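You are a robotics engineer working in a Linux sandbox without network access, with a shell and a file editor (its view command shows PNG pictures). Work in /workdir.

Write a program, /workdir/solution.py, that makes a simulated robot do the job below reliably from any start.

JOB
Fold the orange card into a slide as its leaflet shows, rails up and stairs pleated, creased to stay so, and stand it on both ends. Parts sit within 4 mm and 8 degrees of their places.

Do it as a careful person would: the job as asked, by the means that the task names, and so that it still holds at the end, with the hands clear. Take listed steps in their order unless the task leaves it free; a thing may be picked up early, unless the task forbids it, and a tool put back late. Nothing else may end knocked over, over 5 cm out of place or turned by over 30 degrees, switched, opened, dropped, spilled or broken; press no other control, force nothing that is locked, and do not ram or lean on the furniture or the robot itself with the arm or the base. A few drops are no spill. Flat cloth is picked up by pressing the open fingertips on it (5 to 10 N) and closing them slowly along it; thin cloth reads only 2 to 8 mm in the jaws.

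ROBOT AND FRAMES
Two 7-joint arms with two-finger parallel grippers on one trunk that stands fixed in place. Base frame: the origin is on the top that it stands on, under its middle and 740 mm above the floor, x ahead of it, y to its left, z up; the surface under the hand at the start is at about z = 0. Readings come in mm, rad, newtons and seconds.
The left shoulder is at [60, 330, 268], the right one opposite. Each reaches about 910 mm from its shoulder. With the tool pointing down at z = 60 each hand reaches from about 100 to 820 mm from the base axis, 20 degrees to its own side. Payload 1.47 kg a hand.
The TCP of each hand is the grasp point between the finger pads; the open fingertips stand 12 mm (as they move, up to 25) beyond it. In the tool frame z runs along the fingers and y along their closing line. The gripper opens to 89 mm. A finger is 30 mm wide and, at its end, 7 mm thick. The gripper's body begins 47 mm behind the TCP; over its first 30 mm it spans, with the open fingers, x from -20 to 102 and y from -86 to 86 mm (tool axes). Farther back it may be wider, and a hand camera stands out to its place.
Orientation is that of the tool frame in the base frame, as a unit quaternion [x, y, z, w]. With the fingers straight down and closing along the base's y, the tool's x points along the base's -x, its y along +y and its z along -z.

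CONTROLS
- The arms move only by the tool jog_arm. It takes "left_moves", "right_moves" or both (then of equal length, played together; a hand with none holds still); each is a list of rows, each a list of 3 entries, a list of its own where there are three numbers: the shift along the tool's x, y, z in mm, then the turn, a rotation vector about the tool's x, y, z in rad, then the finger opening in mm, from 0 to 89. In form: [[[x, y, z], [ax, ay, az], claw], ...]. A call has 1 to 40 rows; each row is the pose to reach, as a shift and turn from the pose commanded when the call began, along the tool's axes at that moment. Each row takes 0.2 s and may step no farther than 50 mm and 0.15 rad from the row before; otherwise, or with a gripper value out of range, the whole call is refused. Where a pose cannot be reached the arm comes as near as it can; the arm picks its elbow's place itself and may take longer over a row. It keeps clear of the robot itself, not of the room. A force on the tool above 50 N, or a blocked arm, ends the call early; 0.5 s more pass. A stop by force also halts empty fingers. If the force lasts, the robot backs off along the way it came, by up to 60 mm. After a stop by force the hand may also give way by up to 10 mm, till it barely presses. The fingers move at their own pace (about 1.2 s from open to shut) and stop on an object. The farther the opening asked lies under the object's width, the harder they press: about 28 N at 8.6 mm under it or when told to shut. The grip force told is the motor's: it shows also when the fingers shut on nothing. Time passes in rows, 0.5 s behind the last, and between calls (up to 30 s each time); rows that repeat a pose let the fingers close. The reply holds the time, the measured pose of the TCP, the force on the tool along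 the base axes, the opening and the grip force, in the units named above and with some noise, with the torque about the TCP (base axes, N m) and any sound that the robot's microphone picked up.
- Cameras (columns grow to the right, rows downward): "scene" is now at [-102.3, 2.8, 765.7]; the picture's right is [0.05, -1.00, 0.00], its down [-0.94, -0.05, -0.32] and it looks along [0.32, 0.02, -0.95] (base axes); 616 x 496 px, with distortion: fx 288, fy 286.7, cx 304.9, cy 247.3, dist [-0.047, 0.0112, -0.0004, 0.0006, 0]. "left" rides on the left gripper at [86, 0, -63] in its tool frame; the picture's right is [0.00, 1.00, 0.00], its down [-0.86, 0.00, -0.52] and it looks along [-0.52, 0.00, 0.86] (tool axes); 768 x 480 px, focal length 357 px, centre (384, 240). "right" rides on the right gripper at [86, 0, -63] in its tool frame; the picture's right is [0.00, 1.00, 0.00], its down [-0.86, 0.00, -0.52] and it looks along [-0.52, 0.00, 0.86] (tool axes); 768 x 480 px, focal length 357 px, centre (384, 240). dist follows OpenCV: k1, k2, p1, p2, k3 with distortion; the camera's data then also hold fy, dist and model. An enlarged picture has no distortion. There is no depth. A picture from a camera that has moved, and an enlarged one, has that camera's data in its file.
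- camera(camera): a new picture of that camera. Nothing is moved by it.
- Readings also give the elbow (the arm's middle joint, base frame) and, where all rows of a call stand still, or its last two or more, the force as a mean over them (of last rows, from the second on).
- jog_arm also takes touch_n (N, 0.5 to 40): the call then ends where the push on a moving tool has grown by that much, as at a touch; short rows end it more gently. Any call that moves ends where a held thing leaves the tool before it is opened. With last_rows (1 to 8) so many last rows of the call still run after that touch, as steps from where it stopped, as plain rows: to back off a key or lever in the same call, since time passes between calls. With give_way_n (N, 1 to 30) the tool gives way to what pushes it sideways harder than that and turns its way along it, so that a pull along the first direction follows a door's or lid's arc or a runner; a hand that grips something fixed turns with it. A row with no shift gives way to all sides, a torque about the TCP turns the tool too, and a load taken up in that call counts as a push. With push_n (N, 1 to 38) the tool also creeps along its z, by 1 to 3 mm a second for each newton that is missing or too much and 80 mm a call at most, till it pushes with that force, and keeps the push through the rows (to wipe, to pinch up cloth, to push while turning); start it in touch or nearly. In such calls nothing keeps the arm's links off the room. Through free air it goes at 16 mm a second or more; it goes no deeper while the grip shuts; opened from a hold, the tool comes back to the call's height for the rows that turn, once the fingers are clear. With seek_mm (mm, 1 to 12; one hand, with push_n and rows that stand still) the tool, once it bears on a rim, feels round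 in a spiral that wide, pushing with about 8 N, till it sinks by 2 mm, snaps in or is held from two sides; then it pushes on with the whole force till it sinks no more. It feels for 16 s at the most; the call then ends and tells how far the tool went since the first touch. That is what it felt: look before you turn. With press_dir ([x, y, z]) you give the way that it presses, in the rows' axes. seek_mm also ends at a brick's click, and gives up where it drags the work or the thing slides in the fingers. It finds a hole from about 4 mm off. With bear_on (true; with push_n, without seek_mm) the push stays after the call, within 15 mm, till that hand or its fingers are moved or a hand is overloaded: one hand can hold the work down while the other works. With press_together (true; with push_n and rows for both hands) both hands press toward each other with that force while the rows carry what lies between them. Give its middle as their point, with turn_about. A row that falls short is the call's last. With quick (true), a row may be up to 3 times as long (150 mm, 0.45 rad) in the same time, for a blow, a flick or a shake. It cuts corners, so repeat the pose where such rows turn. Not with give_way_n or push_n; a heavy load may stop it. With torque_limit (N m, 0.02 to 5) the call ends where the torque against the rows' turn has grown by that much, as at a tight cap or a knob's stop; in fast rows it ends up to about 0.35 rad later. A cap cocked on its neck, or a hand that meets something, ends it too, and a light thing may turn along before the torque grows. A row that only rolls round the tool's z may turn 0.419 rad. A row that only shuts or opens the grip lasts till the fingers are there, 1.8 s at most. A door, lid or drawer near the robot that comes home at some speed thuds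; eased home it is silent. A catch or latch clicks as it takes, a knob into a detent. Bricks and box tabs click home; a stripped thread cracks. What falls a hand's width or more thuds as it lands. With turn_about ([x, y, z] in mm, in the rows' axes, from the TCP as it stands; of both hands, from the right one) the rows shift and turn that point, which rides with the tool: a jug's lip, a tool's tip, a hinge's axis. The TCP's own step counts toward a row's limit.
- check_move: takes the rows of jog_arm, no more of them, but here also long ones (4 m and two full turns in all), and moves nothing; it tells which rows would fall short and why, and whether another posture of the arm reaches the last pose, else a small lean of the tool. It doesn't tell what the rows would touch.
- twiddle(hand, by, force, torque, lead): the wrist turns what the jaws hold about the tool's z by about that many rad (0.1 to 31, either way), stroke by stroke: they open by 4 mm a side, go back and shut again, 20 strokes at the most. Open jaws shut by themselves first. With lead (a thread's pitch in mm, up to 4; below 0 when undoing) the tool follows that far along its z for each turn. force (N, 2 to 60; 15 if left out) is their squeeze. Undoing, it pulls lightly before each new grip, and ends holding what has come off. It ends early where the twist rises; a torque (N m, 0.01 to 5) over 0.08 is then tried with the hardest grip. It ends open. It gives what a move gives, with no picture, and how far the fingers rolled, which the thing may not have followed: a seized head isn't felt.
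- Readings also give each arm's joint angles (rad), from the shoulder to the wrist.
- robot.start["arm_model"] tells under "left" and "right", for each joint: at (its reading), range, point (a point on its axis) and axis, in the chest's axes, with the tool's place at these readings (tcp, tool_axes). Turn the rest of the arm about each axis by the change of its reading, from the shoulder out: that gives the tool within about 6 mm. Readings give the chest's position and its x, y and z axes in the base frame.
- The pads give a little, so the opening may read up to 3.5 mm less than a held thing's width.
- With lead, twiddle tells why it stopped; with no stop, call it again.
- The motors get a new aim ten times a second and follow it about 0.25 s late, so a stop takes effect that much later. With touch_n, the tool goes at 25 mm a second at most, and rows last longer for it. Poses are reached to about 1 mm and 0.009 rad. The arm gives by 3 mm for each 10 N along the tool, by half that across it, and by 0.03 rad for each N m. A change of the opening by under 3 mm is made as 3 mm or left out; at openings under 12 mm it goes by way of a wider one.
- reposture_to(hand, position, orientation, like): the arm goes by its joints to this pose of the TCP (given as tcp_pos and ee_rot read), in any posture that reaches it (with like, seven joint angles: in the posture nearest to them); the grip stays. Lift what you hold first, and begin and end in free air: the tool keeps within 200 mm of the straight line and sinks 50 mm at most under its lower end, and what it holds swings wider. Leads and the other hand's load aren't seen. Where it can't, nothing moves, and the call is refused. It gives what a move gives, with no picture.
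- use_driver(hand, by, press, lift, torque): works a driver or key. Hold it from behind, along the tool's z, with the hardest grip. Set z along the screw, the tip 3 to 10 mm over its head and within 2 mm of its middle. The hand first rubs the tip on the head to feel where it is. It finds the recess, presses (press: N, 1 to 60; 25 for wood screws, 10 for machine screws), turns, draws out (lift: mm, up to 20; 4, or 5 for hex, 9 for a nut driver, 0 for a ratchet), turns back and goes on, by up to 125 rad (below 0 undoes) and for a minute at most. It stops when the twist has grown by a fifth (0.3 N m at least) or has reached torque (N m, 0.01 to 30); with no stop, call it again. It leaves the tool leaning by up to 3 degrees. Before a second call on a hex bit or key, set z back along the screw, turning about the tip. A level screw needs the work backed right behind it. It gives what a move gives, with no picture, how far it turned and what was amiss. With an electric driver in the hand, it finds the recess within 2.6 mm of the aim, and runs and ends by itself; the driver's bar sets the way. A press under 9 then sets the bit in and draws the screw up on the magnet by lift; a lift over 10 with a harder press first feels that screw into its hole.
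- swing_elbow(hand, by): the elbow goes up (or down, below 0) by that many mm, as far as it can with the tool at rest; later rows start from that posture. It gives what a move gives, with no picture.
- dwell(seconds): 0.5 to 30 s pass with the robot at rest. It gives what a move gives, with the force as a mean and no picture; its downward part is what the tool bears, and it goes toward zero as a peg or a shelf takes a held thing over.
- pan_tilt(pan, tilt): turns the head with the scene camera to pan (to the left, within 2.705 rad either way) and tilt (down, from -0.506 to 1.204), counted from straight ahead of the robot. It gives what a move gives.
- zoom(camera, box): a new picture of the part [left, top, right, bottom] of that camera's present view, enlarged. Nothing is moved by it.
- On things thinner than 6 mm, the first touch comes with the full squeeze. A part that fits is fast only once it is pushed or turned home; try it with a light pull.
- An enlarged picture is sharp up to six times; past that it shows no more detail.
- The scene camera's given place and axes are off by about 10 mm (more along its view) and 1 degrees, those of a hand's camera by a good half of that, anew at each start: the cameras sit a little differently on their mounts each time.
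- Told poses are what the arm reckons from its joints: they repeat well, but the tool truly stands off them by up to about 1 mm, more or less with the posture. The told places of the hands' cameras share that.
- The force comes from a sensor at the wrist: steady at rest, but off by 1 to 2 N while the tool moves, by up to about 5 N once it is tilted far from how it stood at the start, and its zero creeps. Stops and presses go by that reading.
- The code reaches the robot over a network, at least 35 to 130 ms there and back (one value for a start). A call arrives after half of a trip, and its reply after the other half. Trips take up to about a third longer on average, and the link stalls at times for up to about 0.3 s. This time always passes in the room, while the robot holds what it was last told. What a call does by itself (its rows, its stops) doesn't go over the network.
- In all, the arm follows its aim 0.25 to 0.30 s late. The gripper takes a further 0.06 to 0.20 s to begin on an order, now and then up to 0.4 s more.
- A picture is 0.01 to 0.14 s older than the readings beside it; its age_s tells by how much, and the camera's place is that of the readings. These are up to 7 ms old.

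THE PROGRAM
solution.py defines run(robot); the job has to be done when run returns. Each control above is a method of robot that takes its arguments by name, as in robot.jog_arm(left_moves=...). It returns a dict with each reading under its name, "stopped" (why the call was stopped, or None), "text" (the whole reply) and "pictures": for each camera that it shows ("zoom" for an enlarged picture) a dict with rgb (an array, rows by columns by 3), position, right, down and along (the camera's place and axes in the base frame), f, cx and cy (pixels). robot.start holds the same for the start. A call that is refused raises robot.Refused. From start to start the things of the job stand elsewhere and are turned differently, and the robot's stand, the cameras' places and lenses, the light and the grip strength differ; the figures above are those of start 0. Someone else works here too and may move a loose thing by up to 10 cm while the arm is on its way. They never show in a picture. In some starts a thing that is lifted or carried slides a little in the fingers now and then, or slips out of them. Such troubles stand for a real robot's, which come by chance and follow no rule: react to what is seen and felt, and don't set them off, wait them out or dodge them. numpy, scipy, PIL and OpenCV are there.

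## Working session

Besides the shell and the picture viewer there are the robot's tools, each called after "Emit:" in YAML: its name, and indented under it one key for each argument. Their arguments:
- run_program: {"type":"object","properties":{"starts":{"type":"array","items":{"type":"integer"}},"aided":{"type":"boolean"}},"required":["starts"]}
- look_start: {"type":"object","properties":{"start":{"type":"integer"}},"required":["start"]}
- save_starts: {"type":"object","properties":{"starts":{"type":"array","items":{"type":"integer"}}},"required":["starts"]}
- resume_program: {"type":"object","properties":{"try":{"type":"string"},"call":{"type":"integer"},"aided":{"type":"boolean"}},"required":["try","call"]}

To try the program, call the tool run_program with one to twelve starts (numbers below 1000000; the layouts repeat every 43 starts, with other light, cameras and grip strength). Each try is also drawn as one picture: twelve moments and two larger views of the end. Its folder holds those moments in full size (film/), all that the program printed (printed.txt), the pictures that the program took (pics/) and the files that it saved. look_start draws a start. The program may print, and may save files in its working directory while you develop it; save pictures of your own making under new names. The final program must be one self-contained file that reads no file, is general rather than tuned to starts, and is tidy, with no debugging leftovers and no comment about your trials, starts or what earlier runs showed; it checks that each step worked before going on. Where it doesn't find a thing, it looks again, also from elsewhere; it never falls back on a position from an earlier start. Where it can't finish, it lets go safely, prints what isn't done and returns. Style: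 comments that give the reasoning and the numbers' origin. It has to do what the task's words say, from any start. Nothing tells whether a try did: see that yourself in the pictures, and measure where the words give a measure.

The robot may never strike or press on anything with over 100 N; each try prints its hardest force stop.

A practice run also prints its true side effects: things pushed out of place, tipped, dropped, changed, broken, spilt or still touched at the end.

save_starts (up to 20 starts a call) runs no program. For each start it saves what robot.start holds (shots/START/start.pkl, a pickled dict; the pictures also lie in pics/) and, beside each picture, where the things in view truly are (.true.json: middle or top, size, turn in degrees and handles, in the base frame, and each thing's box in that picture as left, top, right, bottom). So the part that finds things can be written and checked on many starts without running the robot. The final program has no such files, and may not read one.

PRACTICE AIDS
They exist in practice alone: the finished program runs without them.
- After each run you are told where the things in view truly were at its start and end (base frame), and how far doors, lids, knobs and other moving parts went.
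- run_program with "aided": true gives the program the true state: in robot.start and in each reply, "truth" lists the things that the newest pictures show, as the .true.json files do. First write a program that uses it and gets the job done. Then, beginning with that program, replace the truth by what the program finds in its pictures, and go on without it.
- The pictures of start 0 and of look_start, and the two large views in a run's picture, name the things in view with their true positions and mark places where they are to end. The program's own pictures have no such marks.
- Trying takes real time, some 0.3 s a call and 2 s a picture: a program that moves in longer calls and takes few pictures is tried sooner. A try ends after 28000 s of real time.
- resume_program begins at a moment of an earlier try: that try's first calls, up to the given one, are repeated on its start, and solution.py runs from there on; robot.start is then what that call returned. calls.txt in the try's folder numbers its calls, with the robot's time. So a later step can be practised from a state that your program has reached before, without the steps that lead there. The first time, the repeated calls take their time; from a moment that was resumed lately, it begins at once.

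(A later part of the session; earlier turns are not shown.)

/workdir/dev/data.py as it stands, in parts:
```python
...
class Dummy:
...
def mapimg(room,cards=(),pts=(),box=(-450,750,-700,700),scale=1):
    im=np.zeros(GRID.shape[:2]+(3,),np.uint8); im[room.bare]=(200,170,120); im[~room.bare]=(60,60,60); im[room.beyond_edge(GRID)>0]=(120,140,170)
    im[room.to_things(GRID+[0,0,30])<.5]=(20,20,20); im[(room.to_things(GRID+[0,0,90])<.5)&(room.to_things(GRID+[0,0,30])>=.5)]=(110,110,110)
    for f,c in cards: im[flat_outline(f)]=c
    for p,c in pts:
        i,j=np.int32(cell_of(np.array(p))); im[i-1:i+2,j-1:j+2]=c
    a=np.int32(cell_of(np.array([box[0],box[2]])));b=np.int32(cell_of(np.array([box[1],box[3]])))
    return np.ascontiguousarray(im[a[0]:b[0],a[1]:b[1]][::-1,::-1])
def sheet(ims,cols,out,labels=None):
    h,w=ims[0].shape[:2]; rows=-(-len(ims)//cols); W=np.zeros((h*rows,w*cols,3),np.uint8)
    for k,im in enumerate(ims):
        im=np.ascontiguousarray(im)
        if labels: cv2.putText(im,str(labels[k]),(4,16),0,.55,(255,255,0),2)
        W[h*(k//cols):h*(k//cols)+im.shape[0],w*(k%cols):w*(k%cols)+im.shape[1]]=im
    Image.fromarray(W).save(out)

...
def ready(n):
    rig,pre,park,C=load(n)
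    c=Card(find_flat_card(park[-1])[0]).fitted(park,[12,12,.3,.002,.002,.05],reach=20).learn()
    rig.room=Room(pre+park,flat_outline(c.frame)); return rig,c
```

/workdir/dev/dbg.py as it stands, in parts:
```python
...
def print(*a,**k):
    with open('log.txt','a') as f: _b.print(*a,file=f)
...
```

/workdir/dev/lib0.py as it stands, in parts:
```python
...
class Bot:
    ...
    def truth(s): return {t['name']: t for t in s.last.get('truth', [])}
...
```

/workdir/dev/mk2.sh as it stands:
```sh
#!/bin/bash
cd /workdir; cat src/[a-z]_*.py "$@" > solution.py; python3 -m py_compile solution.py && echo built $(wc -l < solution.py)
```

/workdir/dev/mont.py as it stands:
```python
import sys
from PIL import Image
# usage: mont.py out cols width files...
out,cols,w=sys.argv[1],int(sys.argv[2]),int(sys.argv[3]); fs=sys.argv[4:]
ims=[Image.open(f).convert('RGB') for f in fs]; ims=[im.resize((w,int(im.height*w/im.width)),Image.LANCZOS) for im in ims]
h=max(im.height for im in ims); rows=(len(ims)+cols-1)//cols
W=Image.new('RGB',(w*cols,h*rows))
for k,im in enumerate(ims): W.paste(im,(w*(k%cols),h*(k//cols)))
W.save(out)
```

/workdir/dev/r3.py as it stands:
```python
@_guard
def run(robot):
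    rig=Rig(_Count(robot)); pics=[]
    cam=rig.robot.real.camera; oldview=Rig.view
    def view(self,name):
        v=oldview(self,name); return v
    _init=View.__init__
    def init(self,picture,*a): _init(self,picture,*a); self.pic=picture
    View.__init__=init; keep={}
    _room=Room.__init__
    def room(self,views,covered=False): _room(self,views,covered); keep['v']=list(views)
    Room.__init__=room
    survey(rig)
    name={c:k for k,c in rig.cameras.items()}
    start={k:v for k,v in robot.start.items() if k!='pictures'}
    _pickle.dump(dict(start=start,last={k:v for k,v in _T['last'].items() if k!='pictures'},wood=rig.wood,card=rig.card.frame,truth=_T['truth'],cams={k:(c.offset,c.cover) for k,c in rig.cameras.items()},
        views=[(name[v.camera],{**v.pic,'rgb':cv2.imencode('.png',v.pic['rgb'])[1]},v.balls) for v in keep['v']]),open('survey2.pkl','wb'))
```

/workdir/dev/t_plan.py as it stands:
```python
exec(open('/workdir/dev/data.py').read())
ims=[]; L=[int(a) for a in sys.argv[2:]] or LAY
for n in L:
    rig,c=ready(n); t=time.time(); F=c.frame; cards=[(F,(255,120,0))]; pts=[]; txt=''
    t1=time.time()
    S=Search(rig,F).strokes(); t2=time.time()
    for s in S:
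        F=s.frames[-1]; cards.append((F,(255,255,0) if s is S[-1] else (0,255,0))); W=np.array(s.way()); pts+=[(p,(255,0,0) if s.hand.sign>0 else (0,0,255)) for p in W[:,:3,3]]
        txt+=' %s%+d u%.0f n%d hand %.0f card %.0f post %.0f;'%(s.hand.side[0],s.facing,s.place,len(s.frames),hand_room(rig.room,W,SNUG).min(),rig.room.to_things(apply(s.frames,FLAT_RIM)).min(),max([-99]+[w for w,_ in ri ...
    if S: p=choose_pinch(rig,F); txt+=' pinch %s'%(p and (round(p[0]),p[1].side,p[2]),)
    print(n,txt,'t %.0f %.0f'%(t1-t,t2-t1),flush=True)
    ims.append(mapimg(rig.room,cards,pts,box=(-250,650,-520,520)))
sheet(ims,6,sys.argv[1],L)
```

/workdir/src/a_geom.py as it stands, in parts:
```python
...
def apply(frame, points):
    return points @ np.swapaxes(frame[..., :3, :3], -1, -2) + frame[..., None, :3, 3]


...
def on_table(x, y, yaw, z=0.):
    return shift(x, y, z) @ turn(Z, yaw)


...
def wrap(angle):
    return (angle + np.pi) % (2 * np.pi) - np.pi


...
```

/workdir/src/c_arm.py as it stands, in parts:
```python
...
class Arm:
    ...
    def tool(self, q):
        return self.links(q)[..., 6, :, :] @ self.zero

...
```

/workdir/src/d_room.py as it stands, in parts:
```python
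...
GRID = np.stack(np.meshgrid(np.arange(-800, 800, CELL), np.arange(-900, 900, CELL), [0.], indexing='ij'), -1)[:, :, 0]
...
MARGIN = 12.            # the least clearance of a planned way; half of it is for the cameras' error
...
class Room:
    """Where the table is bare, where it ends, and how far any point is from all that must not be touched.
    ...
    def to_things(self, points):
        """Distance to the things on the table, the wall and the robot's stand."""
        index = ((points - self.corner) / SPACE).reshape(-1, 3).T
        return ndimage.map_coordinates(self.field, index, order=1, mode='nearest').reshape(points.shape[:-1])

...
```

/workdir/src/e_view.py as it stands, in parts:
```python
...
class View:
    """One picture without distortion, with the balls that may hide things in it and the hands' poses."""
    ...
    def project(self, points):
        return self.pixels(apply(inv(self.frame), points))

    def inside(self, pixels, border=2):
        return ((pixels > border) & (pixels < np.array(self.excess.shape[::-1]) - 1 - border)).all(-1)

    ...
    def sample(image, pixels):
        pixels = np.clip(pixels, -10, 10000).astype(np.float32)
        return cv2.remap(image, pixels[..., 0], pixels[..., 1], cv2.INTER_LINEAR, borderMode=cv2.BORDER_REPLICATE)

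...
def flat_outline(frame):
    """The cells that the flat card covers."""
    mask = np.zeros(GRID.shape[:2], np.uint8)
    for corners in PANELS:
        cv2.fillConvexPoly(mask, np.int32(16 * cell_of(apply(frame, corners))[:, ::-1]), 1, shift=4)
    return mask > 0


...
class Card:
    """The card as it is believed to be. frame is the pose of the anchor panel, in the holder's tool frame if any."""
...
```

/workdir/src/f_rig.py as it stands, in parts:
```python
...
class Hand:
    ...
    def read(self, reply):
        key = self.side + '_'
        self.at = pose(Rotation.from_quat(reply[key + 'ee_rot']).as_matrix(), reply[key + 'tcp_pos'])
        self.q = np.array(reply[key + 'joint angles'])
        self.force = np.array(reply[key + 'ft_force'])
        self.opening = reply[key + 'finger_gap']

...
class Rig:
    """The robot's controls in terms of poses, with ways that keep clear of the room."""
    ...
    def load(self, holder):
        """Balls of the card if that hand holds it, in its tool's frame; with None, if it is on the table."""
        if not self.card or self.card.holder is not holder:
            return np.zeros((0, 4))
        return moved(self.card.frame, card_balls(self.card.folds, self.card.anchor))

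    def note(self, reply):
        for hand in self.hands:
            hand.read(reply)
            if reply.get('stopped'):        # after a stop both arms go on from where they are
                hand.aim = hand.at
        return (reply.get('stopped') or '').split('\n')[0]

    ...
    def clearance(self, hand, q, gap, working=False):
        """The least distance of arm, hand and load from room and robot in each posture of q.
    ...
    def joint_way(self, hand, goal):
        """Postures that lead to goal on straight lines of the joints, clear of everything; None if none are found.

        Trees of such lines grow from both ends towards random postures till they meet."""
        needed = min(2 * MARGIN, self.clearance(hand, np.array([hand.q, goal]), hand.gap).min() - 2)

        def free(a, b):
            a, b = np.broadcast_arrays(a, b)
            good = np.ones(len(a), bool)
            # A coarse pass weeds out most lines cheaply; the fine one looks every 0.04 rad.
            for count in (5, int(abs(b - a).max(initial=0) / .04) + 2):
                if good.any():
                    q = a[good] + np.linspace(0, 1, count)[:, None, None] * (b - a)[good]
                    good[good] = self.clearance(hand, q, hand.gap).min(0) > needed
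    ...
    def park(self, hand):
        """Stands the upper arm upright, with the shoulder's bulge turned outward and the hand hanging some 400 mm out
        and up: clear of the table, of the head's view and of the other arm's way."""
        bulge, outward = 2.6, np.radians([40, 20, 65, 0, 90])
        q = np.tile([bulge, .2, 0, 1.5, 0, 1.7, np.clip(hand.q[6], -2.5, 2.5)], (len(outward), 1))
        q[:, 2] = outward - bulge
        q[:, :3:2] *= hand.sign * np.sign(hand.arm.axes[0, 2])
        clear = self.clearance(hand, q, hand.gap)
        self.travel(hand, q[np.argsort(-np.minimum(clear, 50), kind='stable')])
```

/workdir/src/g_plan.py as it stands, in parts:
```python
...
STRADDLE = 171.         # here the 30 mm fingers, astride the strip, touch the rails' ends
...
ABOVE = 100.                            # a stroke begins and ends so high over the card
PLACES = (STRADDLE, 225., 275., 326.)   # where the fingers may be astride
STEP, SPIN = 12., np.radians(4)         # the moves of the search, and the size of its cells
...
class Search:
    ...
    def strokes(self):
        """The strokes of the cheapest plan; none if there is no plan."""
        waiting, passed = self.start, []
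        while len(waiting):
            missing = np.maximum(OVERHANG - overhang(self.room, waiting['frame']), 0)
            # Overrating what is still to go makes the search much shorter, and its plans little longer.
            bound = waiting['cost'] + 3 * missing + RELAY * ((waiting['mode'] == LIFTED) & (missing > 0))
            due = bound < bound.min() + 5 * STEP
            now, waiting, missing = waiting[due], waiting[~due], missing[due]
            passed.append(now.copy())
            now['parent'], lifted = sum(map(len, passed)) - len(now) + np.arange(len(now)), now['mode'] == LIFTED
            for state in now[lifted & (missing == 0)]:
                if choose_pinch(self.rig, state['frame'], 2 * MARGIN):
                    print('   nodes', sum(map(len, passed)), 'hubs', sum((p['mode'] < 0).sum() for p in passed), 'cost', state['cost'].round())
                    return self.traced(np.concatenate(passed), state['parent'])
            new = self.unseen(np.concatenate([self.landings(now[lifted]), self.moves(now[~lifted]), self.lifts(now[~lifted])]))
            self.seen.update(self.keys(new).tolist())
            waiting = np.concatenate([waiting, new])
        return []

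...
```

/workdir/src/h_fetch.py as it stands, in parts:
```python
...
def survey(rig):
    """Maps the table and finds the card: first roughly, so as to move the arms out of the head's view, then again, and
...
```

```bash
cd /workdir; export OMP_NUM_THREADS=1; python3 - <<'E'
s=open('src/f_rig.py').read()
s=s.replace("np.radians([40, 20, 65, 0, 90])","np.radians([25, 45, 5, 65, 90])").replace("[bulge, .2, 0, 1.5, 0, 1.7,","[bulge, .15, 0, 1.55, 0, 1.6,")
open('src/f_rig.py','w').write(s)
s=open('src/g_plan.py').read()
s=s.replace("PLACES = (STRADDLE, 225., 275., 326.)   ","PLACES = (STRADDLE, 210., 245., 280., 310., 335.)   ")
open('src/g_plan.py','w').write(s)
s=open('dev/data.py').read()
s=s.replace("rig.room=Room(pre+park,flat_outline(c.frame)); return rig,c","rig.room=Room(pre+park,flat_outline(c.frame)); vpark(rig); return rig,c")
s+='''
def vpark(rig):
    def travel(hand,goals): hand.q=goals[0]; hand.at=hand.aim=hand.arm.tool(hand.q)
    rig.travel=travel
    for h in rig.hands: rig.park(h)
    del rig.travel
_ready1=ready
def load2(n):
    d=pickle.load(open(sorted(glob.glob('/workdir/runs/*_start%d/survey2.pkl'%n))[-1],'rb'))
    for k,p,b in d['views']: p['rgb']=cv2.imdecode(p['rgb'],1)
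    d['start']['pictures']={'scene':d['views'][2][1]}; rig=Rig(Dummy(d['start'])); rig.note(d['last']); rig.wood=d['wood']
    for k,(o,c) in d['cams'].items(): rig.cameras[k].offset,rig.cameras[k].cover=o,c
    return rig,[View(p,rig.cameras[k],b,{},rig.wood) for k,p,b in d['views']],d
def ready(n):
    if not glob.glob('/workdir/runs/*_start%d/survey2.pkl'%n): return _ready1(n)
    rig,views,d=load2(n); c=Card(d['card']); rig.room=Room(views,flat_outline(c.frame)); rig.truth=d['truth']; vpark(rig); return rig,c
'''
open('dev/data.py','w').write(s)
s=open('dev/t_plan.py').read()
s=s.replace("' %s%+d u%.0f n%d hand %.0f card %.0f post %.0f;'","' %s%+d u%.0f n%d h%.0f c%.0f p%.0f;'").replace("print(n,txt,","print(n,txt[:150],")
open('dev/t_plan.py','w').write(s)
E
sed -i "s/print('   nodes', sum(map(len, passed)), 'hubs', sum((p\['mode'\] < 0).sum() for p in passed), 'cost', state\['cost'\].round())/print('N%d H%d C%d' % (sum(map(len, passed)), sum((p['mode'] < 0).sum() for p in passed), state['cost']), end=' ')/" src/g_plan.py
(timeout 500 python3 dev/t_plan.py pics/planA.png 0 1 2 3 6 7 8 9 10 11 12 13 14 15 16 17 4 > /tmp/a.txt 2>&1 &  timeout 500 python3 dev/t_plan.py pics/planB.png 18 19 20 22 23 25 26 27 28 29 30 31 21 24 > /tmp/b.txt 2>&1; wait); cat /tmp/a.txt /tmp/b.txt | cut -c1-200
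```

```text
N6253 H3 C1164 0  r-1 u171 n29 h21 c28 p12; pinch (51, 'left', 1) t 0 2
N18422 H44 C1858 1  l+1 u245 n15 h17 c23 p24; r+1 u171 n19 h23 c22 p18; pinch (51, 'left', 1) t 0 13
2  t 0 0
N7703 H12 C1157 3  l+1 u171 n30 h34 c17 p39; pinch (46, 'left', -1) t 0 3
N48943 H49 C1684 6  l+1 u335 n18 h27 c12 p33; r-1 u171 n19 h30 c51 p38; pinch (47, 'left', -1) t 0 22
N23639 H54 C2211 7  l+1 u245 n7 h23 c18 p29; r+1 u171 n25 h15 c25 p14; pinch (45, 'left', -1) t 0 12
N14759 H57 C2701 8  l+1 u245 n6 h19 c12 p23; r-1 u171 n32 h14 c22 p7; pinch (49, 'left', -1) t 0 9
N367 H2 C595 9  r+1 u335 n14 h38 c49 p47; pinch (45, 'right', -1) t 0 0
N1792 H2 C1108 10  l-1 u171 n19 h17 c15 p26; pinch (48, 'right', 1) t 0 1
11  t 0 0
N47237 H120 C3869 12  l+1 u210 n52 h15 c6 p17; l-1 u171 n8 h32 c27 p39; pinch (49, 'right', -1) t 0 18
N33053 H44 C2140 13  l-1 u310 n13 h28 c11 p18; r+1 u171 n27 h15 c25 p14; pinch (47, 'left', -1) t 0 19
N5483 H6 C1107 14  l-1 u171 n29 h22 c30 p18; pinch (50, 'right', -1) t 0 3
N987 H13 C2210 15  r-1 u245 n2 h13 c9 p21; r-1 u171 n13 h23 c9 p31; pinch (47, 'left', -1) t 0 1
N31136 H95 C4524 16  l+1 u310 n8 h30 c12 p29; l+1 u335 n33 h15 c9 p16; r-1 u171 n5 h10 c20 p18; r+1 u171 n15 h19 c20 p18; pinch (49, 'left', -1) t 0 20
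N13769 H2 C1339 17  l-1 u171 n24 h14 c33 p15; pinch (50, 'left', 1) t 0 5
N37324 H44 C2038 4  l+1 u335 n8 h63 c12 p48; l-1 u171 n29 h19 c22 p-99; pinch (50, 'left', -1) t 0 17
N682 H2 C1258 18  r-1 u171 n13 h25 c10 p33; pinch (50, 'right', -1) t 0 0
N816 H2 C870 19  r+1 u335 n16 h13 c22 p20; pinch (41, 'right', -1) t 0 1
N5062 H3 C1006 20  l-1 u171 n23 h18 c41 p18; pinch (51, 'left', 1) t 0 2
N9971 H7 C1066 22  l+1 u171 n27 h28 c14 p33; pinch (49, 'right', -1) t 0 3
N4777 H6 C792 23  l+1 u171 n21 h27 c23 p27; pinch (51, 'right', -1) t 0 1
N97 H2 C671 25  r+1 u280 n9 h37 c18 p43; pinch (46, 'right', -1) t 0 0
N2845 H37 C789 26  l+1 u210 n25 h27 c35 p34; pinch (44, 'right', -1) t 0 3
N9193 H34 C1426 27  r-1 u171 n26 h16 c24 p9; pinch (51, 'left', 1) t 0 3
N9523 H7 C1142 28  r-1 u171 n21 h38 c8 p47; pinch (48, 'left', -1) t 0 3
N10974 H22 C1549 29  l+1 u280 n14 h23 c17 p31; r+1 u171 n18 h24 c23 p24; pinch (49, 'left', -1) t 0 9
30  t 0 0
N32776 H138 C8864 31  l+1 u245 n4 h22 c21 p25; l+1 u171 n9 h13 c28 p21; l-1 u335 n7 h18 c25 p15; l-1 u310 n10 h24 c13 p35; l+1 u310 n22 h14 c7 p18; l+1 u335 n39 h12 c14 p2 t 0 26
N43986 H69 C1968 21  r+1 u171 n25 h14 c8 p6; pinch (51, 'left', 1) t 0 15
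N175456 H419 C4236 24  r-1 u171 n17 h17 c9 p21; l+1 u245 n54 h15 c6 p24; l-1 u171 n8 h29 c23 p37; pinch (46, 'left', -1) t 0 55
```

```bash
cd /workdir
dev/mk2.sh dev/dbg.py dev/r3.py
```

```text
built 1579
```

Emit:
run_program:
  starts: [2,11,12,16,24,31,30,4]

```text
start 2: the program ran to its end; ended at 90 s after 72 calls; force stops 0; side effects: none; picture: runs/049_start2/film.png
truly, at the start (base frame, mm): orange card slide middle [139.0, -27.0, 1.0], turned -73.0 degrees; slide leaflet middle [375.0, 1.0, 133.0], turned -107.0 degrees; orange card slide bottom riser middle [212.0, -266.0, 1.0], turned to -0.0 degrees (shut -94.0, open 0.0); orange card slide lower tread middle [204.0, -240.0, 1.0], turned to -0.0 degrees (shut 94.0, open 0.0); orange card slide middle riser middle [196.0, -213.0, 1.0], turned to -0.0 degrees (shut -94.0, open 0.0); orange card slide far rail middle [170.0, -19.0, 1.0], turned to 0.0 degrees (shut 92.0, open 0.0); orange card slide upper tread middle [188.0, -186.0, 1.0], turned to -0.0 degrees (shut 94.0, open 0.0); orange card slide top riser middle [179.0, -159.0, 1.0], turned to -0.0 degrees (shut -94.0, open 0.0); orange card slide platform middle [169.0, -125.0, 1.0], turned to -0.0 degrees (shut -42.0, open 0.0); orange card slide near rail middle [108.0, -38.0, 1.0], turned to 0.0 degrees (shut 92.0, open 0.0)
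truly, at the end (base frame, mm): orange card slide middle [139.0, -27.0, 1.0], turned -73.0 degrees; water chute middle [438.0, -667.0, 48.0], turned -90.0 degrees; beaded lane line middle [375.0, -675.0, 23.0], turned -90.0 degrees; wooden parts holder middle [410.0, -675.0, 44.0], turned -90.0 degrees
truly, parts that move: orange card slide bottom riser turns from -94 (shut) to 0 (open) degrees: -0 at the start, -0 to -0 on the way, -0 at the end; orange card slide lower tread turns from 94 (shut) to 0 (open) degrees: -0 at the start, -0 to -0 on the way, -0 at the end; orange card slide middle riser turns from -94 (shut) to 0 (open) degrees: -0 at the start, -0 to -0 on the way, -0 at the end; orange card slide far rail turns from 92 (shut) to 0 (open) degrees: 0 at the start, 0 to 0 on the way, 0 at the end; orange card slide upper tread turns from 94 (shut) to 0 (open) degrees: -0 at the start, -0 to -0 on the way, -0 at the end; orange card slide top riser turns from -94 (shut) to 0 (open) degrees: -0 at the start, -0 to -0 on the way, -0 at the end; orange card slide platform turns from -42 (shut) to 0 (open) degrees: -0 at the start, -0 to -0 on the way, -0 at the end; orange card slide near rail turns from 92 (shut) to 0 (open) degrees: 0 at the start, 0 to 0 on the way, 0 at the end

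start 11: the program ran to its end; ended at 97 s after 74 calls; force stops 0; side effects: none; picture: runs/049_start11/film.png
truly, at the start (base frame, mm): orange card slide middle [133.0, -7.0, 1.0], turned -70.0 degrees; slide leaflet middle [360.0, -170.0, 133.0], turned -80.0 degrees; water chute middle [438.0, -667.0, 48.0], turned -90.0 degrees; orange card slide far rail middle [164.0, 3.0, 1.0], turned to 0.0 degrees (shut 92.0, open 0.0); orange card slide bottom riser middle [218.0, -243.0, 1.0], turned to -0.0 degrees (shut -94.0, open 0.0); wooden parts holder middle [410.0, -675.0, 44.0], turned -90.0 degrees; orange card slide lower tread middle [209.0, -216.0, 1.0], turned to -0.0 degrees (shut 94.0, open 0.0); orange card slide middle riser middle [199.0, -190.0, 1.0], turned to -0.0 degrees (shut -94.0, open 0.0); tower staircase middle [275.0, -600.0, 35.0], turned -90.0 degrees; beaded lane line middle [375.0, -675.0, 23.0], turned -90.0 degrees; orange card slide near rail middle [103.0, -19.0, 1.0], turned to 0.0 degrees (shut 92.0, open 0.0); orange card slide upper tread middle [190.0, -164.0, 1.0], turned to -0.0 degrees (shut 94.0, open 0.0)
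truly, at the end (base frame, mm): orange card slide middle [133.0, -7.0, 1.0], turned -70.0 degrees; water chute middle [438.0, -667.0, 48.0], turned -90.0 degrees; beaded lane line middle [375.0, -675.0, 23.0], turned -90.0 degrees; wooden parts holder middle [410.0, -675.0, 44.0], turned -90.0 degrees
truly, parts that move: orange card slide far rail turns from 92 (shut) to 0 (open) degrees: 0 at the start, 0 to 0 on the way, 0 at the end; orange card slide bottom riser turns from -94 (shut) to 0 (open) degrees: -0 at the start, -0 to -0 on the way, -0 at the end; orange card slide lower tread turns from 94 (shut) to 0 (open) degrees: -0 at the start, -0 to -0 on the way, -0 at the end; orange card slide middle riser turns from -94 (shut) to 0 (open) degrees: -0 at the start, -0 to -0 on the way, -0 at the end; orange card slide near rail turns from 92 (shut) to 0 (open) degrees: 0 at the start, 0 to 0 on the way, 0 at the end; orange card slide upper tread turns from 94 (shut) to 0 (open) degrees: -0 at the start, -0 to -0 on the way, -0 at the end; orange card slide platform turns from -42 (shut) to 0 (open) degrees: -0 at the start, -0 to -0 on the way, -0 at the end; orange card slide top riser turns from -94 (shut) to 0 (open) degrees: -0 at the start, -0 to -0 on the way, -0 at the end

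start 12: the program ran to its end; ended at 88 s after 72 calls; force stops 0; side effects: none; picture: runs/049_start12/film.png
truly, at the start (base frame, mm): orange card slide middle [134.0, -11.0, 1.0], turned -70.0 degrees; slide leaflet middle [368.0, -93.0, 133.0], turned -72.0 degrees; orange card slide lower tread middle [210.0, -220.0, 1.0], turned to -0.0 degrees (shut 94.0, open 0.0); orange card slide bottom riser middle [219.0, -246.0, 1.0], turned to -0.0 degrees (shut -94.0, open 0.0); orange card slide middle riser middle [200.0, -193.0, 1.0], turned to -0.0 degrees (shut -94.0, open 0.0); orange card slide upper tread middle [191.0, -167.0, 1.0], turned to -0.0 degrees (shut 94.0, open 0.0); orange card slide top riser middle [181.0, -141.0, 1.0], turned to -0.0 degrees (shut -94.0, open 0.0); orange card slide platform middle [169.0, -107.0, 1.0], turned to -0.0 degrees (shut -42.0, open 0.0); orange card slide far rail middle [165.0, -1.0, 1.0], turned to 0.0 degrees (shut 92.0, open 0.0); orange card slide near rail middle [104.0, -23.0, 1.0], turned to 0.0 degrees (shut 92.0, open 0.0)
truly, at the end (base frame, mm): orange card slide middle [134.0, -11.0, 1.0], turned -70.0 degrees; water chute middle [438.0, -617.0, 48.0], turned -90.0 degrees; beaded lane line middle [375.0, -625.0, 23.0], turned -90.0 degrees; wooden parts holder middle [410.0, -625.0, 44.0], turned -90.0 degrees
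truly, parts that move: orange card slide lower tread turns from 94 (shut) to 0 (open) degrees: -0 at the start, -0 to -0 on the way, -0 at the end; orange card slide bottom riser turns from -94 (shut) to 0 (open) degrees: -0 at the start, -0 to -0 on the way, -0 at the end; orange card slide middle riser turns from -94 (shut) to 0 (open) degrees: -0 at the start, -0 to -0 on the way, -0 at the end; orange card slide upper tread turns from 94 (shut) to 0 (open) degrees: -0 at the start, -0 to -0 on the way, -0 at the end; orange card slide top riser turns from -94 (shut) to 0 (open) degrees: -0 at the start, -0 to -0 on the way, -0 at the end; orange card slide platform turns from -42 (shut) to 0 (open) degrees: -0 at the start, -0 to -0 on the way, -0 at the end; orange card slide far rail turns from 92 (shut) to 0 (open) degrees: 0 at the start, 0 to 0 on the way, 0 at the end; orange card slide near rail turns from 92 (shut) to 0 (open) degrees: 0 at the start, 0 to 0 on the way, 0 at the end

start 16: the program ran to its end; ended at 102 s after 78 calls; force stops 0; side effects: none; picture: runs/049_start16/film.png
truly, at the start (base frame, mm): orange card slide middle [113.0, 97.0, 1.0], turned -108.0 degrees; water chute middle [388.0, -617.0, 48.0], turned -90.0 degrees; wooden parts holder middle [360.0, -625.0, 44.0], turned -90.0 degrees; beaded lane line middle [325.0, -625.0, 23.0], turned -90.0 degrees; slide leaflet middle [328.0, 96.0, 133.0], turned -85.0 degrees; tower staircase middle [225.0, -550.0, 35.0], turned -90.0 degrees
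truly, at the end (base frame, mm): orange card slide middle [113.0, 97.0, 1.0], turned -108.0 degrees; water chute middle [388.0, -617.0, 48.0], turned -90.0 degrees; wooden parts holder middle [360.0, -625.0, 44.0], turned -90.0 degrees; beaded lane line middle [325.0, -625.0, 23.0], turned -90.0 degrees
truly, parts that move: orange card slide far rail turns from 92 (shut) to 0 (open) degrees: 0 at the start, 0 to 0 on the way, 0 at the end; orange card slide near rail turns from 92 (shut) to 0 (open) degrees: 0 at the start, 0 to 0 on the way, 0 at the end; orange card slide platform turns from -42 (shut) to 0 (open) degrees: -0 at the start, -0 to -0 on the way, -0 at the end; orange card slide top riser turns from -94 (shut) to 0 (open) degrees: -0 at the start, -0 to -0 on the way, -0 at the end; orange card slide upper tread turns from 94 (shut) to 0 (open) degrees: -0 at the start, -0 to -0 on the way, -0 at the end; orange card slide middle riser turns from -94 (shut) to 0 (open) degrees: -0 at the start, -0 to -0 on the way, -0 at the end; orange card slide lower tread turns from 94 (shut) to 0 (open) degrees: -0 at the start, -0 to -0 on the way, -0 at the end; orange card slide bottom riser turns from -94 (shut) to 0 (open) degrees: -0 at the start, -0 to -0 on the way, -0 at the end

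start 24: the program ran to its end; ended at 98 s after 76 calls; force stops 0; side effects: none; picture: runs/049_start24/film.png
truly, at the start (base frame, mm): orange card slide middle [125.0, -4.0, 1.0], turned -87.0 degrees; slide leaflet middle [357.0, -43.0, 133.0], turned -71.0 degrees; orange card slide far rail middle [157.0, -3.0, 1.0], turned to 0.0 degrees (shut 92.0, open 0.0); orange card slide top riser middle [133.0, -142.0, 1.0], turned to -0.0 degrees (shut -94.0, open 0.0); orange card slide upper tread middle [135.0, -170.0, 1.0], turned to -0.0 degrees (shut 94.0, open 0.0); orange card slide platform middle [131.0, -106.0, 1.0], turned to -0.0 degrees (shut -42.0, open 0.0); orange card slide middle riser middle [136.0, -198.0, 1.0], turned to -0.0 degrees (shut -94.0, open 0.0); orange card slide lower tread middle [138.0, -226.0, 1.0], turned to -0.0 degrees (shut 94.0, open 0.0); orange card slide bottom riser middle [140.0, -254.0, 1.0], turned to -0.0 degrees (shut -94.0, open 0.0); orange card slide near rail middle [92.0, -7.0, 1.0], turned to 0.0 degrees (shut 92.0, open 0.0)
truly, at the end (base frame, mm): orange card slide middle [125.0, -4.0, 1.0], turned -87.0 degrees; water chute middle [438.0, -667.0, 48.0], turned -90.0 degrees; beaded lane line middle [375.0, -675.0, 23.0], turned -90.0 degrees; wooden parts holder middle [410.0, -675.0, 44.0], turned -90.0 degrees
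truly, parts that move: orange card slide far rail turns from 92 (shut) to 0 (open) degrees: 0 at the start, 0 to 0 on the way, 0 at the end; orange card slide top riser turns from -94 (shut) to 0 (open) degrees: -0 at the start, -0 to -0 on the way, -0 at the end; orange card slide upper tread turns from 94 (shut) to 0 (open) degrees: -0 at the start, -0 to -0 on the way, -0 at the end; orange card slide platform turns from -42 (shut) to 0 (open) degrees: -0 at the start, -0 to -0 on the way, -0 at the end; orange card slide middle riser turns from -94 (shut) to 0 (open) degrees: -0 at the start, -0 to -0 on the way, -0 at the end; orange card slide lower tread turns from 94 (shut) to 0 (open) degrees: -0 at the start, -0 to -0 on the way, -0 at the end; orange card slide bottom riser turns from -94 (shut) to 0 (open) degrees: -0 at the start, -0 to -0 on the way, -0 at the end; orange card slide near rail turns from 92 (shut) to 0 (open) degrees: 0 at the start, 0 to 0 on the way, 0 at the end

start 31: the program ran to its end; ended at 102 s after 78 calls; force stops 0; side effects: none; picture: runs/049_start31/film.png
truly, at the start (base frame, mm): orange card slide middle [124.0, 22.0, 1.0], turned -114.0 degrees; slide leaflet middle [361.0, 41.0, 133.0], turned -108.0 degrees; orange card slide far rail middle [153.0, 8.0, 1.0], turned to 0.0 degrees (shut 92.0, open 0.0); orange card slide platform middle [83.0, -72.0, 1.0], turned to -0.0 degrees (shut -42.0, open 0.0); orange card slide near rail middle [94.0, 34.0, 1.0], turned to 0.0 degrees (shut 92.0, open 0.0)
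truly, at the end (base frame, mm): orange card slide middle [124.0, 22.0, 1.0], turned -114.0 degrees; water chute middle [438.0, -667.0, 48.0], turned -90.0 degrees; beaded lane line middle [375.0, -675.0, 23.0], turned -90.0 degrees; wooden parts holder middle [410.0, -675.0, 44.0], turned -90.0 degrees
truly, parts that move: orange card slide far rail turns from 92 (shut) to 0 (open) degrees: 0 at the start, 0 to 0 on the way, 0 at the end; orange card slide platform turns from -42 (shut) to 0 (open) degrees: -0 at the start, -0 to -0 on the way, -0 at the end; orange card slide near rail turns from 92 (shut) to 0 (open) degrees: 0 at the start, 0 to 0 on the way, 0 at the end; orange card slide top riser turns from -94 (shut) to 0 (open) degrees: -0 at the start, -0 to -0 on the way, -0 at the end; orange card slide upper tread turns from 94 (shut) to 0 (open) degrees: -0 at the start, -0 to -0 on the way, -0 at the end; orange card slide middle riser turns from -94 (shut) to 0 (open) degrees: -0 at the start, -0 to -0 on the way, -0 at the end; orange card slide lower tread turns from 94 (shut) to 0 (open) degrees: -0 at the start, -0 to -0 on the way, -0 at the end; orange card slide bottom riser turns from -94 (shut) to 0 (open) degrees: -0 at the start, -0 to -0 on the way, -0 at the end

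start 30: the program ran to its end; ended at 20 s after 13 calls; force stops 1, the hardest at 50 N; side effects: none; picture: runs/049_start30/film.png
truly, at the start (base frame, mm): orange card slide middle [222.0, 311.0, 1.0], turned 52.0 degrees; slide leaflet middle [351.0, 59.0, 133.0], turned -154.0 degrees; orange card slide middle riser middle [341.0, 465.0, 1.0], turned to -0.0 degrees (shut -94.0, open 0.0); orange card slide lower tread middle [358.0, 487.0, 1.0], turned to -0.0 degrees (shut 94.0, open 0.0); orange card slide upper tread middle [324.0, 443.0, 1.0], turned to -0.0 degrees (shut 94.0, open 0.0); orange card slide bottom riser middle [375.0, 509.0, 1.0], turned to -0.0 degrees (shut -94.0, open 0.0); orange card slide top riser middle [306.0, 421.0, 1.0], turned to -0.0 degrees (shut -94.0, open 0.0); orange card slide platform middle [284.0, 392.0, 1.0], turned to -0.0 degrees (shut -42.0, open 0.0); orange card slide far rail middle [197.0, 332.0, 1.0], turned to 0.0 degrees (shut 92.0, open 0.0); orange card slide near rail middle [248.0, 292.0, 1.0], turned to 0.0 degrees (shut 92.0, open 0.0)
truly, at the end (base frame, mm): orange card slide middle [222.0, 311.0, 1.0], turned 52.0 degrees; orange card slide bottom riser middle [375.0, 509.0, 1.0], turned to -0.0 degrees (shut -94.0, open 0.0); orange card slide lower tread middle [358.0, 487.0, 1.0], turned to -0.0 degrees (shut 94.0, open 0.0)
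truly, parts that move: orange card slide middle riser turns from -94 (shut) to 0 (open) degrees: -0 at the start, -0 to -0 on the way, -0 at the end; orange card slide lower tread turns from 94 (shut) to 0 (open) degrees: -0 at the start, -0 to -0 on the way, -0 at the end; orange card slide upper tread turns from 94 (shut) to 0 (open) degrees: -0 at the start, -0 to -0 on the way, -0 at the end; orange card slide bottom riser turns from -94 (shut) to 0 (open) degrees: -0 at the start, -0 to -0 on the way, -0 at the end; orange card slide top riser turns from -94 (shut) to 0 (open) degrees: -0 at the start, -0 to -0 on the way, -0 at the end; orange card slide platform turns from -42 (shut) to 0 (open) degrees: -0 at the start, -0 to -0 on the way, -0 at the end; orange card slide far rail turns from 92 (shut) to 0 (open) degrees: 0 at the start, 0 to 0 on the way, 0 at the end; orange card slide near rail turns from 92 (shut) to 0 (open) degrees: 0 at the start, 0 to 0 on the way, 0 at the end
FAILED Trouble('the right arm was stopped on its way: stopped (right hand): the force on the tool passed its limit at 50 N (the readings are from after the stop); the commanded pose is now the measured one')

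start 4: the program ran to its end; ended at 21 s after 14 calls; force stops 1, the hardest at 50 N; side effects: none; picture: runs/049_start4/film.png
truly, at the start (base frame, mm): orange card slide middle [221.0, 336.0, 1.0], turned 11.0 degrees; slide leaflet middle [274.0, -44.0, 133.0], turned -133.0 degrees; orange card slide middle riser middle [411.0, 373.0, 1.0], turned to -0.0 degrees (shut -94.0, open 0.0); orange card slide upper tread middle [384.0, 367.0, 1.0], turned to -0.0 degrees (shut 94.0, open 0.0); orange card slide lower tread middle [439.0, 378.0, 1.0], turned to -0.0 degrees (shut 94.0, open 0.0); orange card slide top riser middle [356.0, 362.0, 1.0], turned to -0.0 degrees (shut -94.0, open 0.0); orange card slide bottom riser middle [466.0, 383.0, 1.0], turned to -0.0 degrees (shut -94.0, open 0.0); orange card slide platform middle [321.0, 355.0, 1.0], turned to -0.0 degrees (shut -42.0, open 0.0); orange card slide near rail middle [228.0, 305.0, 1.0], turned to 0.0 degrees (shut 92.0, open 0.0)
truly, at the end (base frame, mm): orange card slide middle [221.0, 336.0, 1.0], turned 11.0 degrees; slide leaflet middle [274.0, -44.0, 133.0], turned -133.0 degrees
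truly, parts that move: orange card slide middle riser turns from -94 (shut) to 0 (open) degrees: -0 at the start, -0 to -0 on the way, -0 at the end; orange card slide upper tread turns from 94 (shut) to 0 (open) degrees: -0 at the start, -0 to -0 on the way, -0 at the end; orange card slide lower tread turns from 94 (shut) to 0 (open) degrees: -0 at the start, -0 to -0 on the way, -0 at the end; orange card slide top riser turns from -94 (shut) to 0 (open) degrees: -0 at the start, -0 to -0 on the way, -0 at the end; orange card slide bottom riser turns from -94 (shut) to 0 (open) degrees: -0 at the start, -0 to -0 on the way, -0 at the end; orange card slide platform turns from -42 (shut) to 0 (open) degrees: -0 at the start, -0 to -0 on the way, -0 at the end; orange card slide near rail turns from 92 (shut) to 0 (open) degrees: 0 at the start, 0 to 0 on the way, 0 at the end
FAILED Trouble('the right arm was stopped on its way: stopped (right hand): the force on the tool passed its limit at 50 N (the readings are from after the stop); the commanded pose is now the measured one')
```

```bash
cd /workdir; tail -4 runs/049_start30/calls.txt | cut -c1-330; ls runs/049_start30/pics runs/049_start30/film; python3 dev/mont.py pics/m.png 3 500 runs/049_start30/pics/*scene*.png runs/049_start30/film/11*.png runs/049_start4/film/11*.png
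```

```text
10 14.4 s reposture_to
11 15.8 s reposture_to
12 18.0 s reposture_to
13 19.6 s reposture_to
runs/049_start30/film:
00_0s.png
01_0s.png
02_4s.png
03_4s.png
04_7s.png
05_7s.png
06_10s.png
07_10s.png
08_16s.png
09_16s.png
10_20s.png
11_20s.png

runs/049_start30/pics:
000_left.json
000_left.png
000_right.json
000_right.png
000_scene.json
000_scene.png
004_scene.json
004_scene.png
006_scene.json
006_scene.png
008_scene.json
008_scene.png
```

View /workdir/pics/m.png

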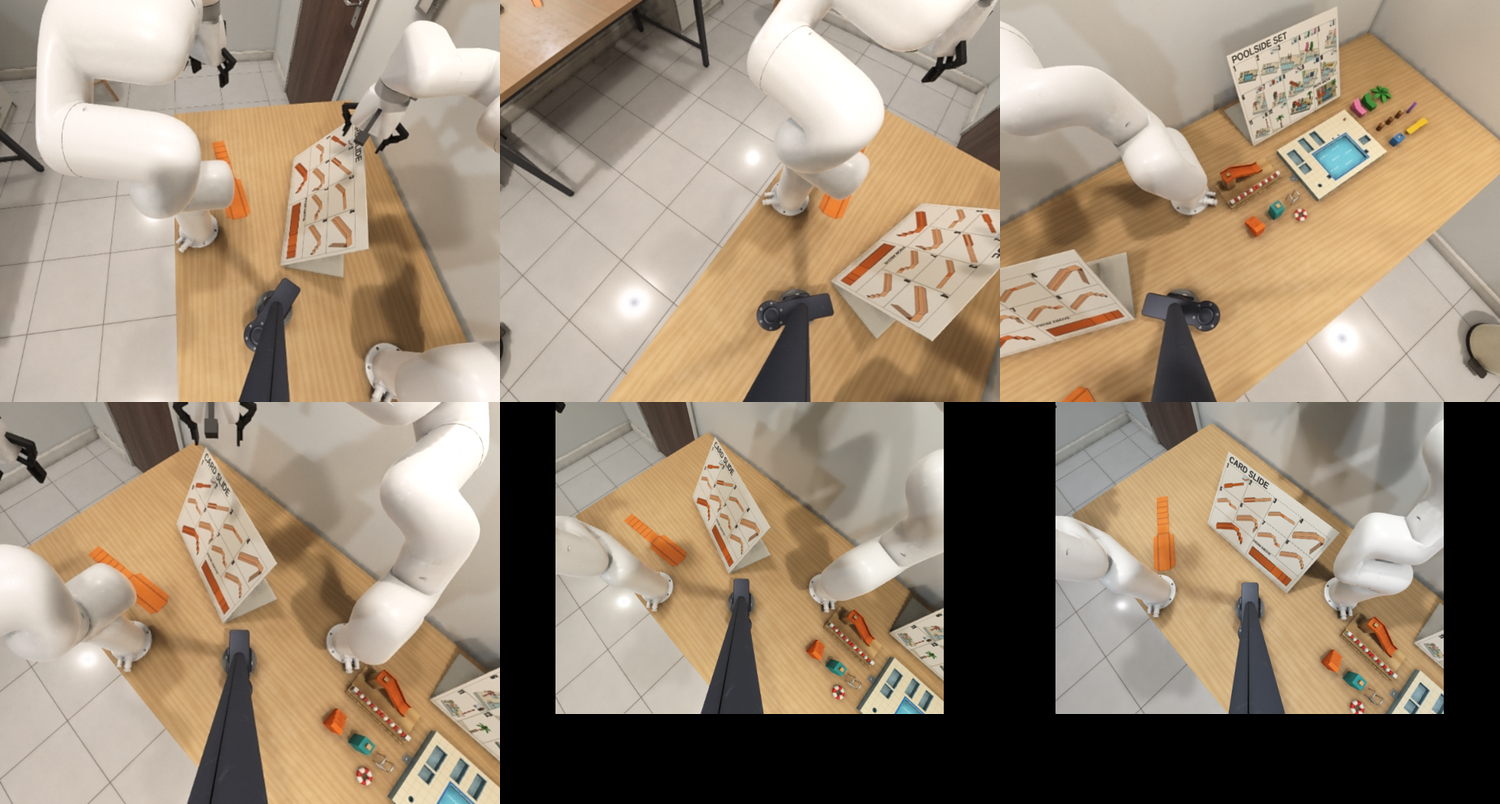

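```bash
cd /workdir; export OMP_NUM_THREADS=1; python3 - <<'E'
s=open('src/f_rig.py').read()
a=s.index("        bulge, outward = 2.6")
s=s[:a]+'''        bulge, outward = np.transpose(list(itertools.product((2.6, -2.6), np.radians(np.arange(-55, 150, 20)))))
        q = np.tile([0, .15, 0, 1.55, 0, 1.6, np.clip(hand.q[6], -2.5, 2.5)], (len(outward), 1))
        q[:, :3:2] = hand.sign * np.sign(hand.arm.axes[0, 2]) * np.c_[bulge, wrap(outward - bulge)]
        clear = np.where(hand.arm.room(q).min(-1) > 0, self.clearance(hand, q, hand.gap), 0)
        worth = np.minimum(clear, 60) - 5 * abs(outward - .45) + bulge
        self.travel(hand, [q[i] for i in np.argsort(-worth) if clear[i] > 2 * MARGIN][:6])


'''
s=s.replace('''        needed = min(2 * MARGIN, self.clearance(hand, np.array([hand.q, goal]), hand.gap).min() - 2)
''','''        at_ends = self.clearance(hand, np.array([hand.q, goal]), hand.gap)
        if at_ends[1] < 0:
            return None
        needed = min(2 * MARGIN, at_ends.min() - 2)
''')
open('src/f_rig.py','w').write(s)
E
cat > dev/t_carve.py <<'E'
exec(open('/workdir/dev/data.py').read())
ims=[]
for n in map(int,sys.argv[1:]):
    rig,c=ready(n); L=rig.truth['slide leaflet']; room=rig.room
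    F=on_table(*L['centre'][:2],np.radians(L['yaw'])); 
    if n==2: print(L)
    # section across the leaflet: rows z, columns depth
    u=np.array([-200,-100,0,100,200.]); v=np.arange(-160,60,1.); out=[]
    for z in (0,60,120,180,250):
        P=np.stack(np.meshgrid(u,v,[z],indexing='ij'),-1)[:,:,0]; d=room.to_things(apply(F,P)); out.append([int(v[np.argmax(r<3)]) if (r<3).any() else 99 for r in d])
    print(n,out,'true',[round(-96+z*.51) for z in (0,60,120,180,250)])
    im=mapimg(room,[(c.frame,(255,120,0))],box=(-250,750,-700,700)); ims.append(im)
sheet(ims,3,'pics/carve.png',sys.argv[1:])
E
python3 dev/t_carve.py 2 11 12 16 24 31
```

```text
Traceback (most recent call last):
  File "/workdir/dev/t_carve.py", line 4, in <module>
    rig,c=ready(n); L=rig.truth['slide leaflet']; room=rig.room
                      ~~~~~~~~~^^^^^^^^^^^^^^^^^
KeyError: 'slide leaflet'
```

View /workdir/pics/carve.png

```text
The path /workdir/pics/carve.png does not exist. Please provide a valid path.
```

```bash
cd /workdir; export OMP_NUM_THREADS=1; python3 - <<'E'
s=open('dev/t_carve.py').read()
s=s.replace("L=rig.truth['slide leaflet']","L=[th for f in glob.glob('/workdir/shots/%d/pics/*.true.json'%n) for t in [json.load(open(f))] for th in (t['things'] if isinstance(t,dict) else t) if th['name']=='slide leaflet'][0]")
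open('dev/t_carve.py','w').write(s)
E
python3 dev/t_carve.py 2 11 12 16 24 31
```

```text
{'name': 'slide leaflet', 'centre': [375.0, 1.0, 133.0], 'size': [420.0, 193.0, 265.0], 'yaw': -107.0, 'tilt': 0, 'foot_top_z': [0.0, 265.0], 'box': [262, 114, 461, 287]}
2 [[-92, -94, -93, -91, -94], [-79, -81, -83, -79, -82], [-46, -48, -50, -49, -49], [-44, -13, -10, -12, -14], [5, 18, 32, 31, 33]] true [-96, -65, -35, -4, 32]
11 [[-92, -94, -92, -93, -93], [-81, -82, -83, -78, -78], [-49, -50, -51, -48, -47], [-8, -16, -17, -12, -12], [33, 27, 27, 30, 16]] true [-96, -65, -35, -4, 32]
12 [[-92, -92, -95, -95, -92], [-80, -84, -87, -85, -84], [-54, -57, -60, -59, -52], [-13, -26, -29, -25, -13], [34, 13, 9, 21, 24]] true [-96, -65, -35, -4, 32]
16 [[-92, -93, -94, -92, -94], [-81, -88, -89, -90, -84], [-49, -66, -67, -65, -55], [-9, -40, -41, -42, -14], [-1, 3, -11, -11, 29]] true [-96, -65, -35, -4, 32]
24 [[-94, -30, -24, -154, -160], [-81, -24, -24, -154, -160], [99, -30, -24, -154, -160], [99, -26, -24, -154, -160], [99, 99, -24, -154, -160]] true [-96, -65, -35, -4, 32]
31 [[-94, -94, -95, -91, -91], [-80, -86, -88, -87, -87], [-50, -65, -65, -63, -56], [-34, -29, -43, -30, -14], [1, -19, -1, -1, 28]] true [-96, -65, -35, -4, 32]
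```

View /workdir/pics/carve.png

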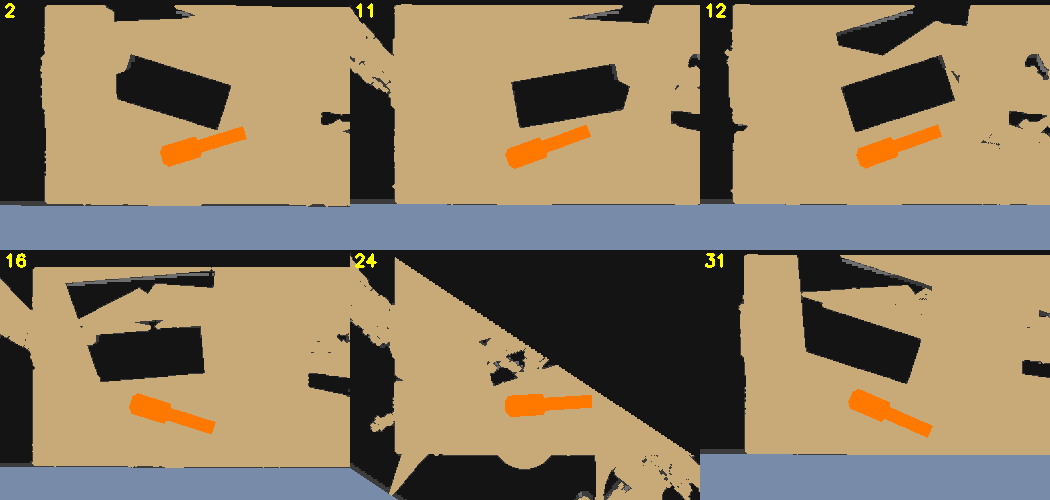

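```bash
cd /workdir; export OMP_NUM_THREADS=1; cat > /tmp/t.py <<'E'
exec(open('/workdir/dev/data.py').read())
ims=[]
for n in (2,11,12,16,24,31):
    rig,views,d=load2(n); room=Room(views[:6],flat_outline(d['card'])); known=ndimage.binary_erosion(room.bare&~flat_outline(d['card']),iterations=5); o=[]
    for v in views[3:]:
        px=v.project(GRID); ok=known&v.inside(px); e=v.sample(v.excess,px); c=flat_outline(d['card'])&v.inside(px)
        o.append('%.2f/%.2f'%(np.median(e[ok]),np.median(e[c]) if c.any() else 0))
    print(n,'wood %.2f'%rig.wood,' '.join(o))
    if n==24:
        for v in views[6:12:2]+views[9:10]:
            m=np.zeros(v.rgb.shape,np.uint8); m[(v.excess>-.2)&(v.excess<.4)]=(0,255,0); ims+=[cv2.resize(v.rgb.astype(np.uint8),(384,240)),cv2.resize(m,(384,240))]
sheet(ims,4,'pics/m.png')
E
python3 /tmp/t.py
```

```text
2 wood 0.53 -0.03/0.79 -0.02/0.78 -0.02/0.78 -0.03/0.80 -0.03/0.79 -0.03/0.80 -0.08/0.75 -0.09/0.72 -0.08/0.75
11 wood 0.53 -0.02/0.80 -0.02/0.79 -0.01/0.79 -0.02/0.81 -0.02/0.81 -0.03/0.82 -0.01/0.82 -0.04/0.82 -0.01/0.83
12 wood 0.69 -0.02/0.73 -0.04/0.69 -0.02/0.70 -0.22/0.60 -0.23/0.58 -0.24/0.60 -0.15/0.69 -0.19/0.66 -0.16/0.70
16 wood 0.61 -0.02/0.77 0.01/0.77 -0.00/0.77 0.01/0.84 -0.01/0.82 0.01/0.86 -0.05/0.76 -0.11/0.80 -0.06/0.81
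24 wood 0.45 -0.02/0.79 -0.00/0.79 -0.01/0.79 0.20/1.05 0.21/1.03 0.18/1.06 0.04/0.89 -0.20/0.88 0.05/0.88
31 wood 0.65 -0.02/0.78 -0.00/0.78 -0.00/0.78 -0.09/0.72 -0.17/0.72 -0.09/0.76 -0.17/0.63 -0.20/0.68 -0.19/0.68
```

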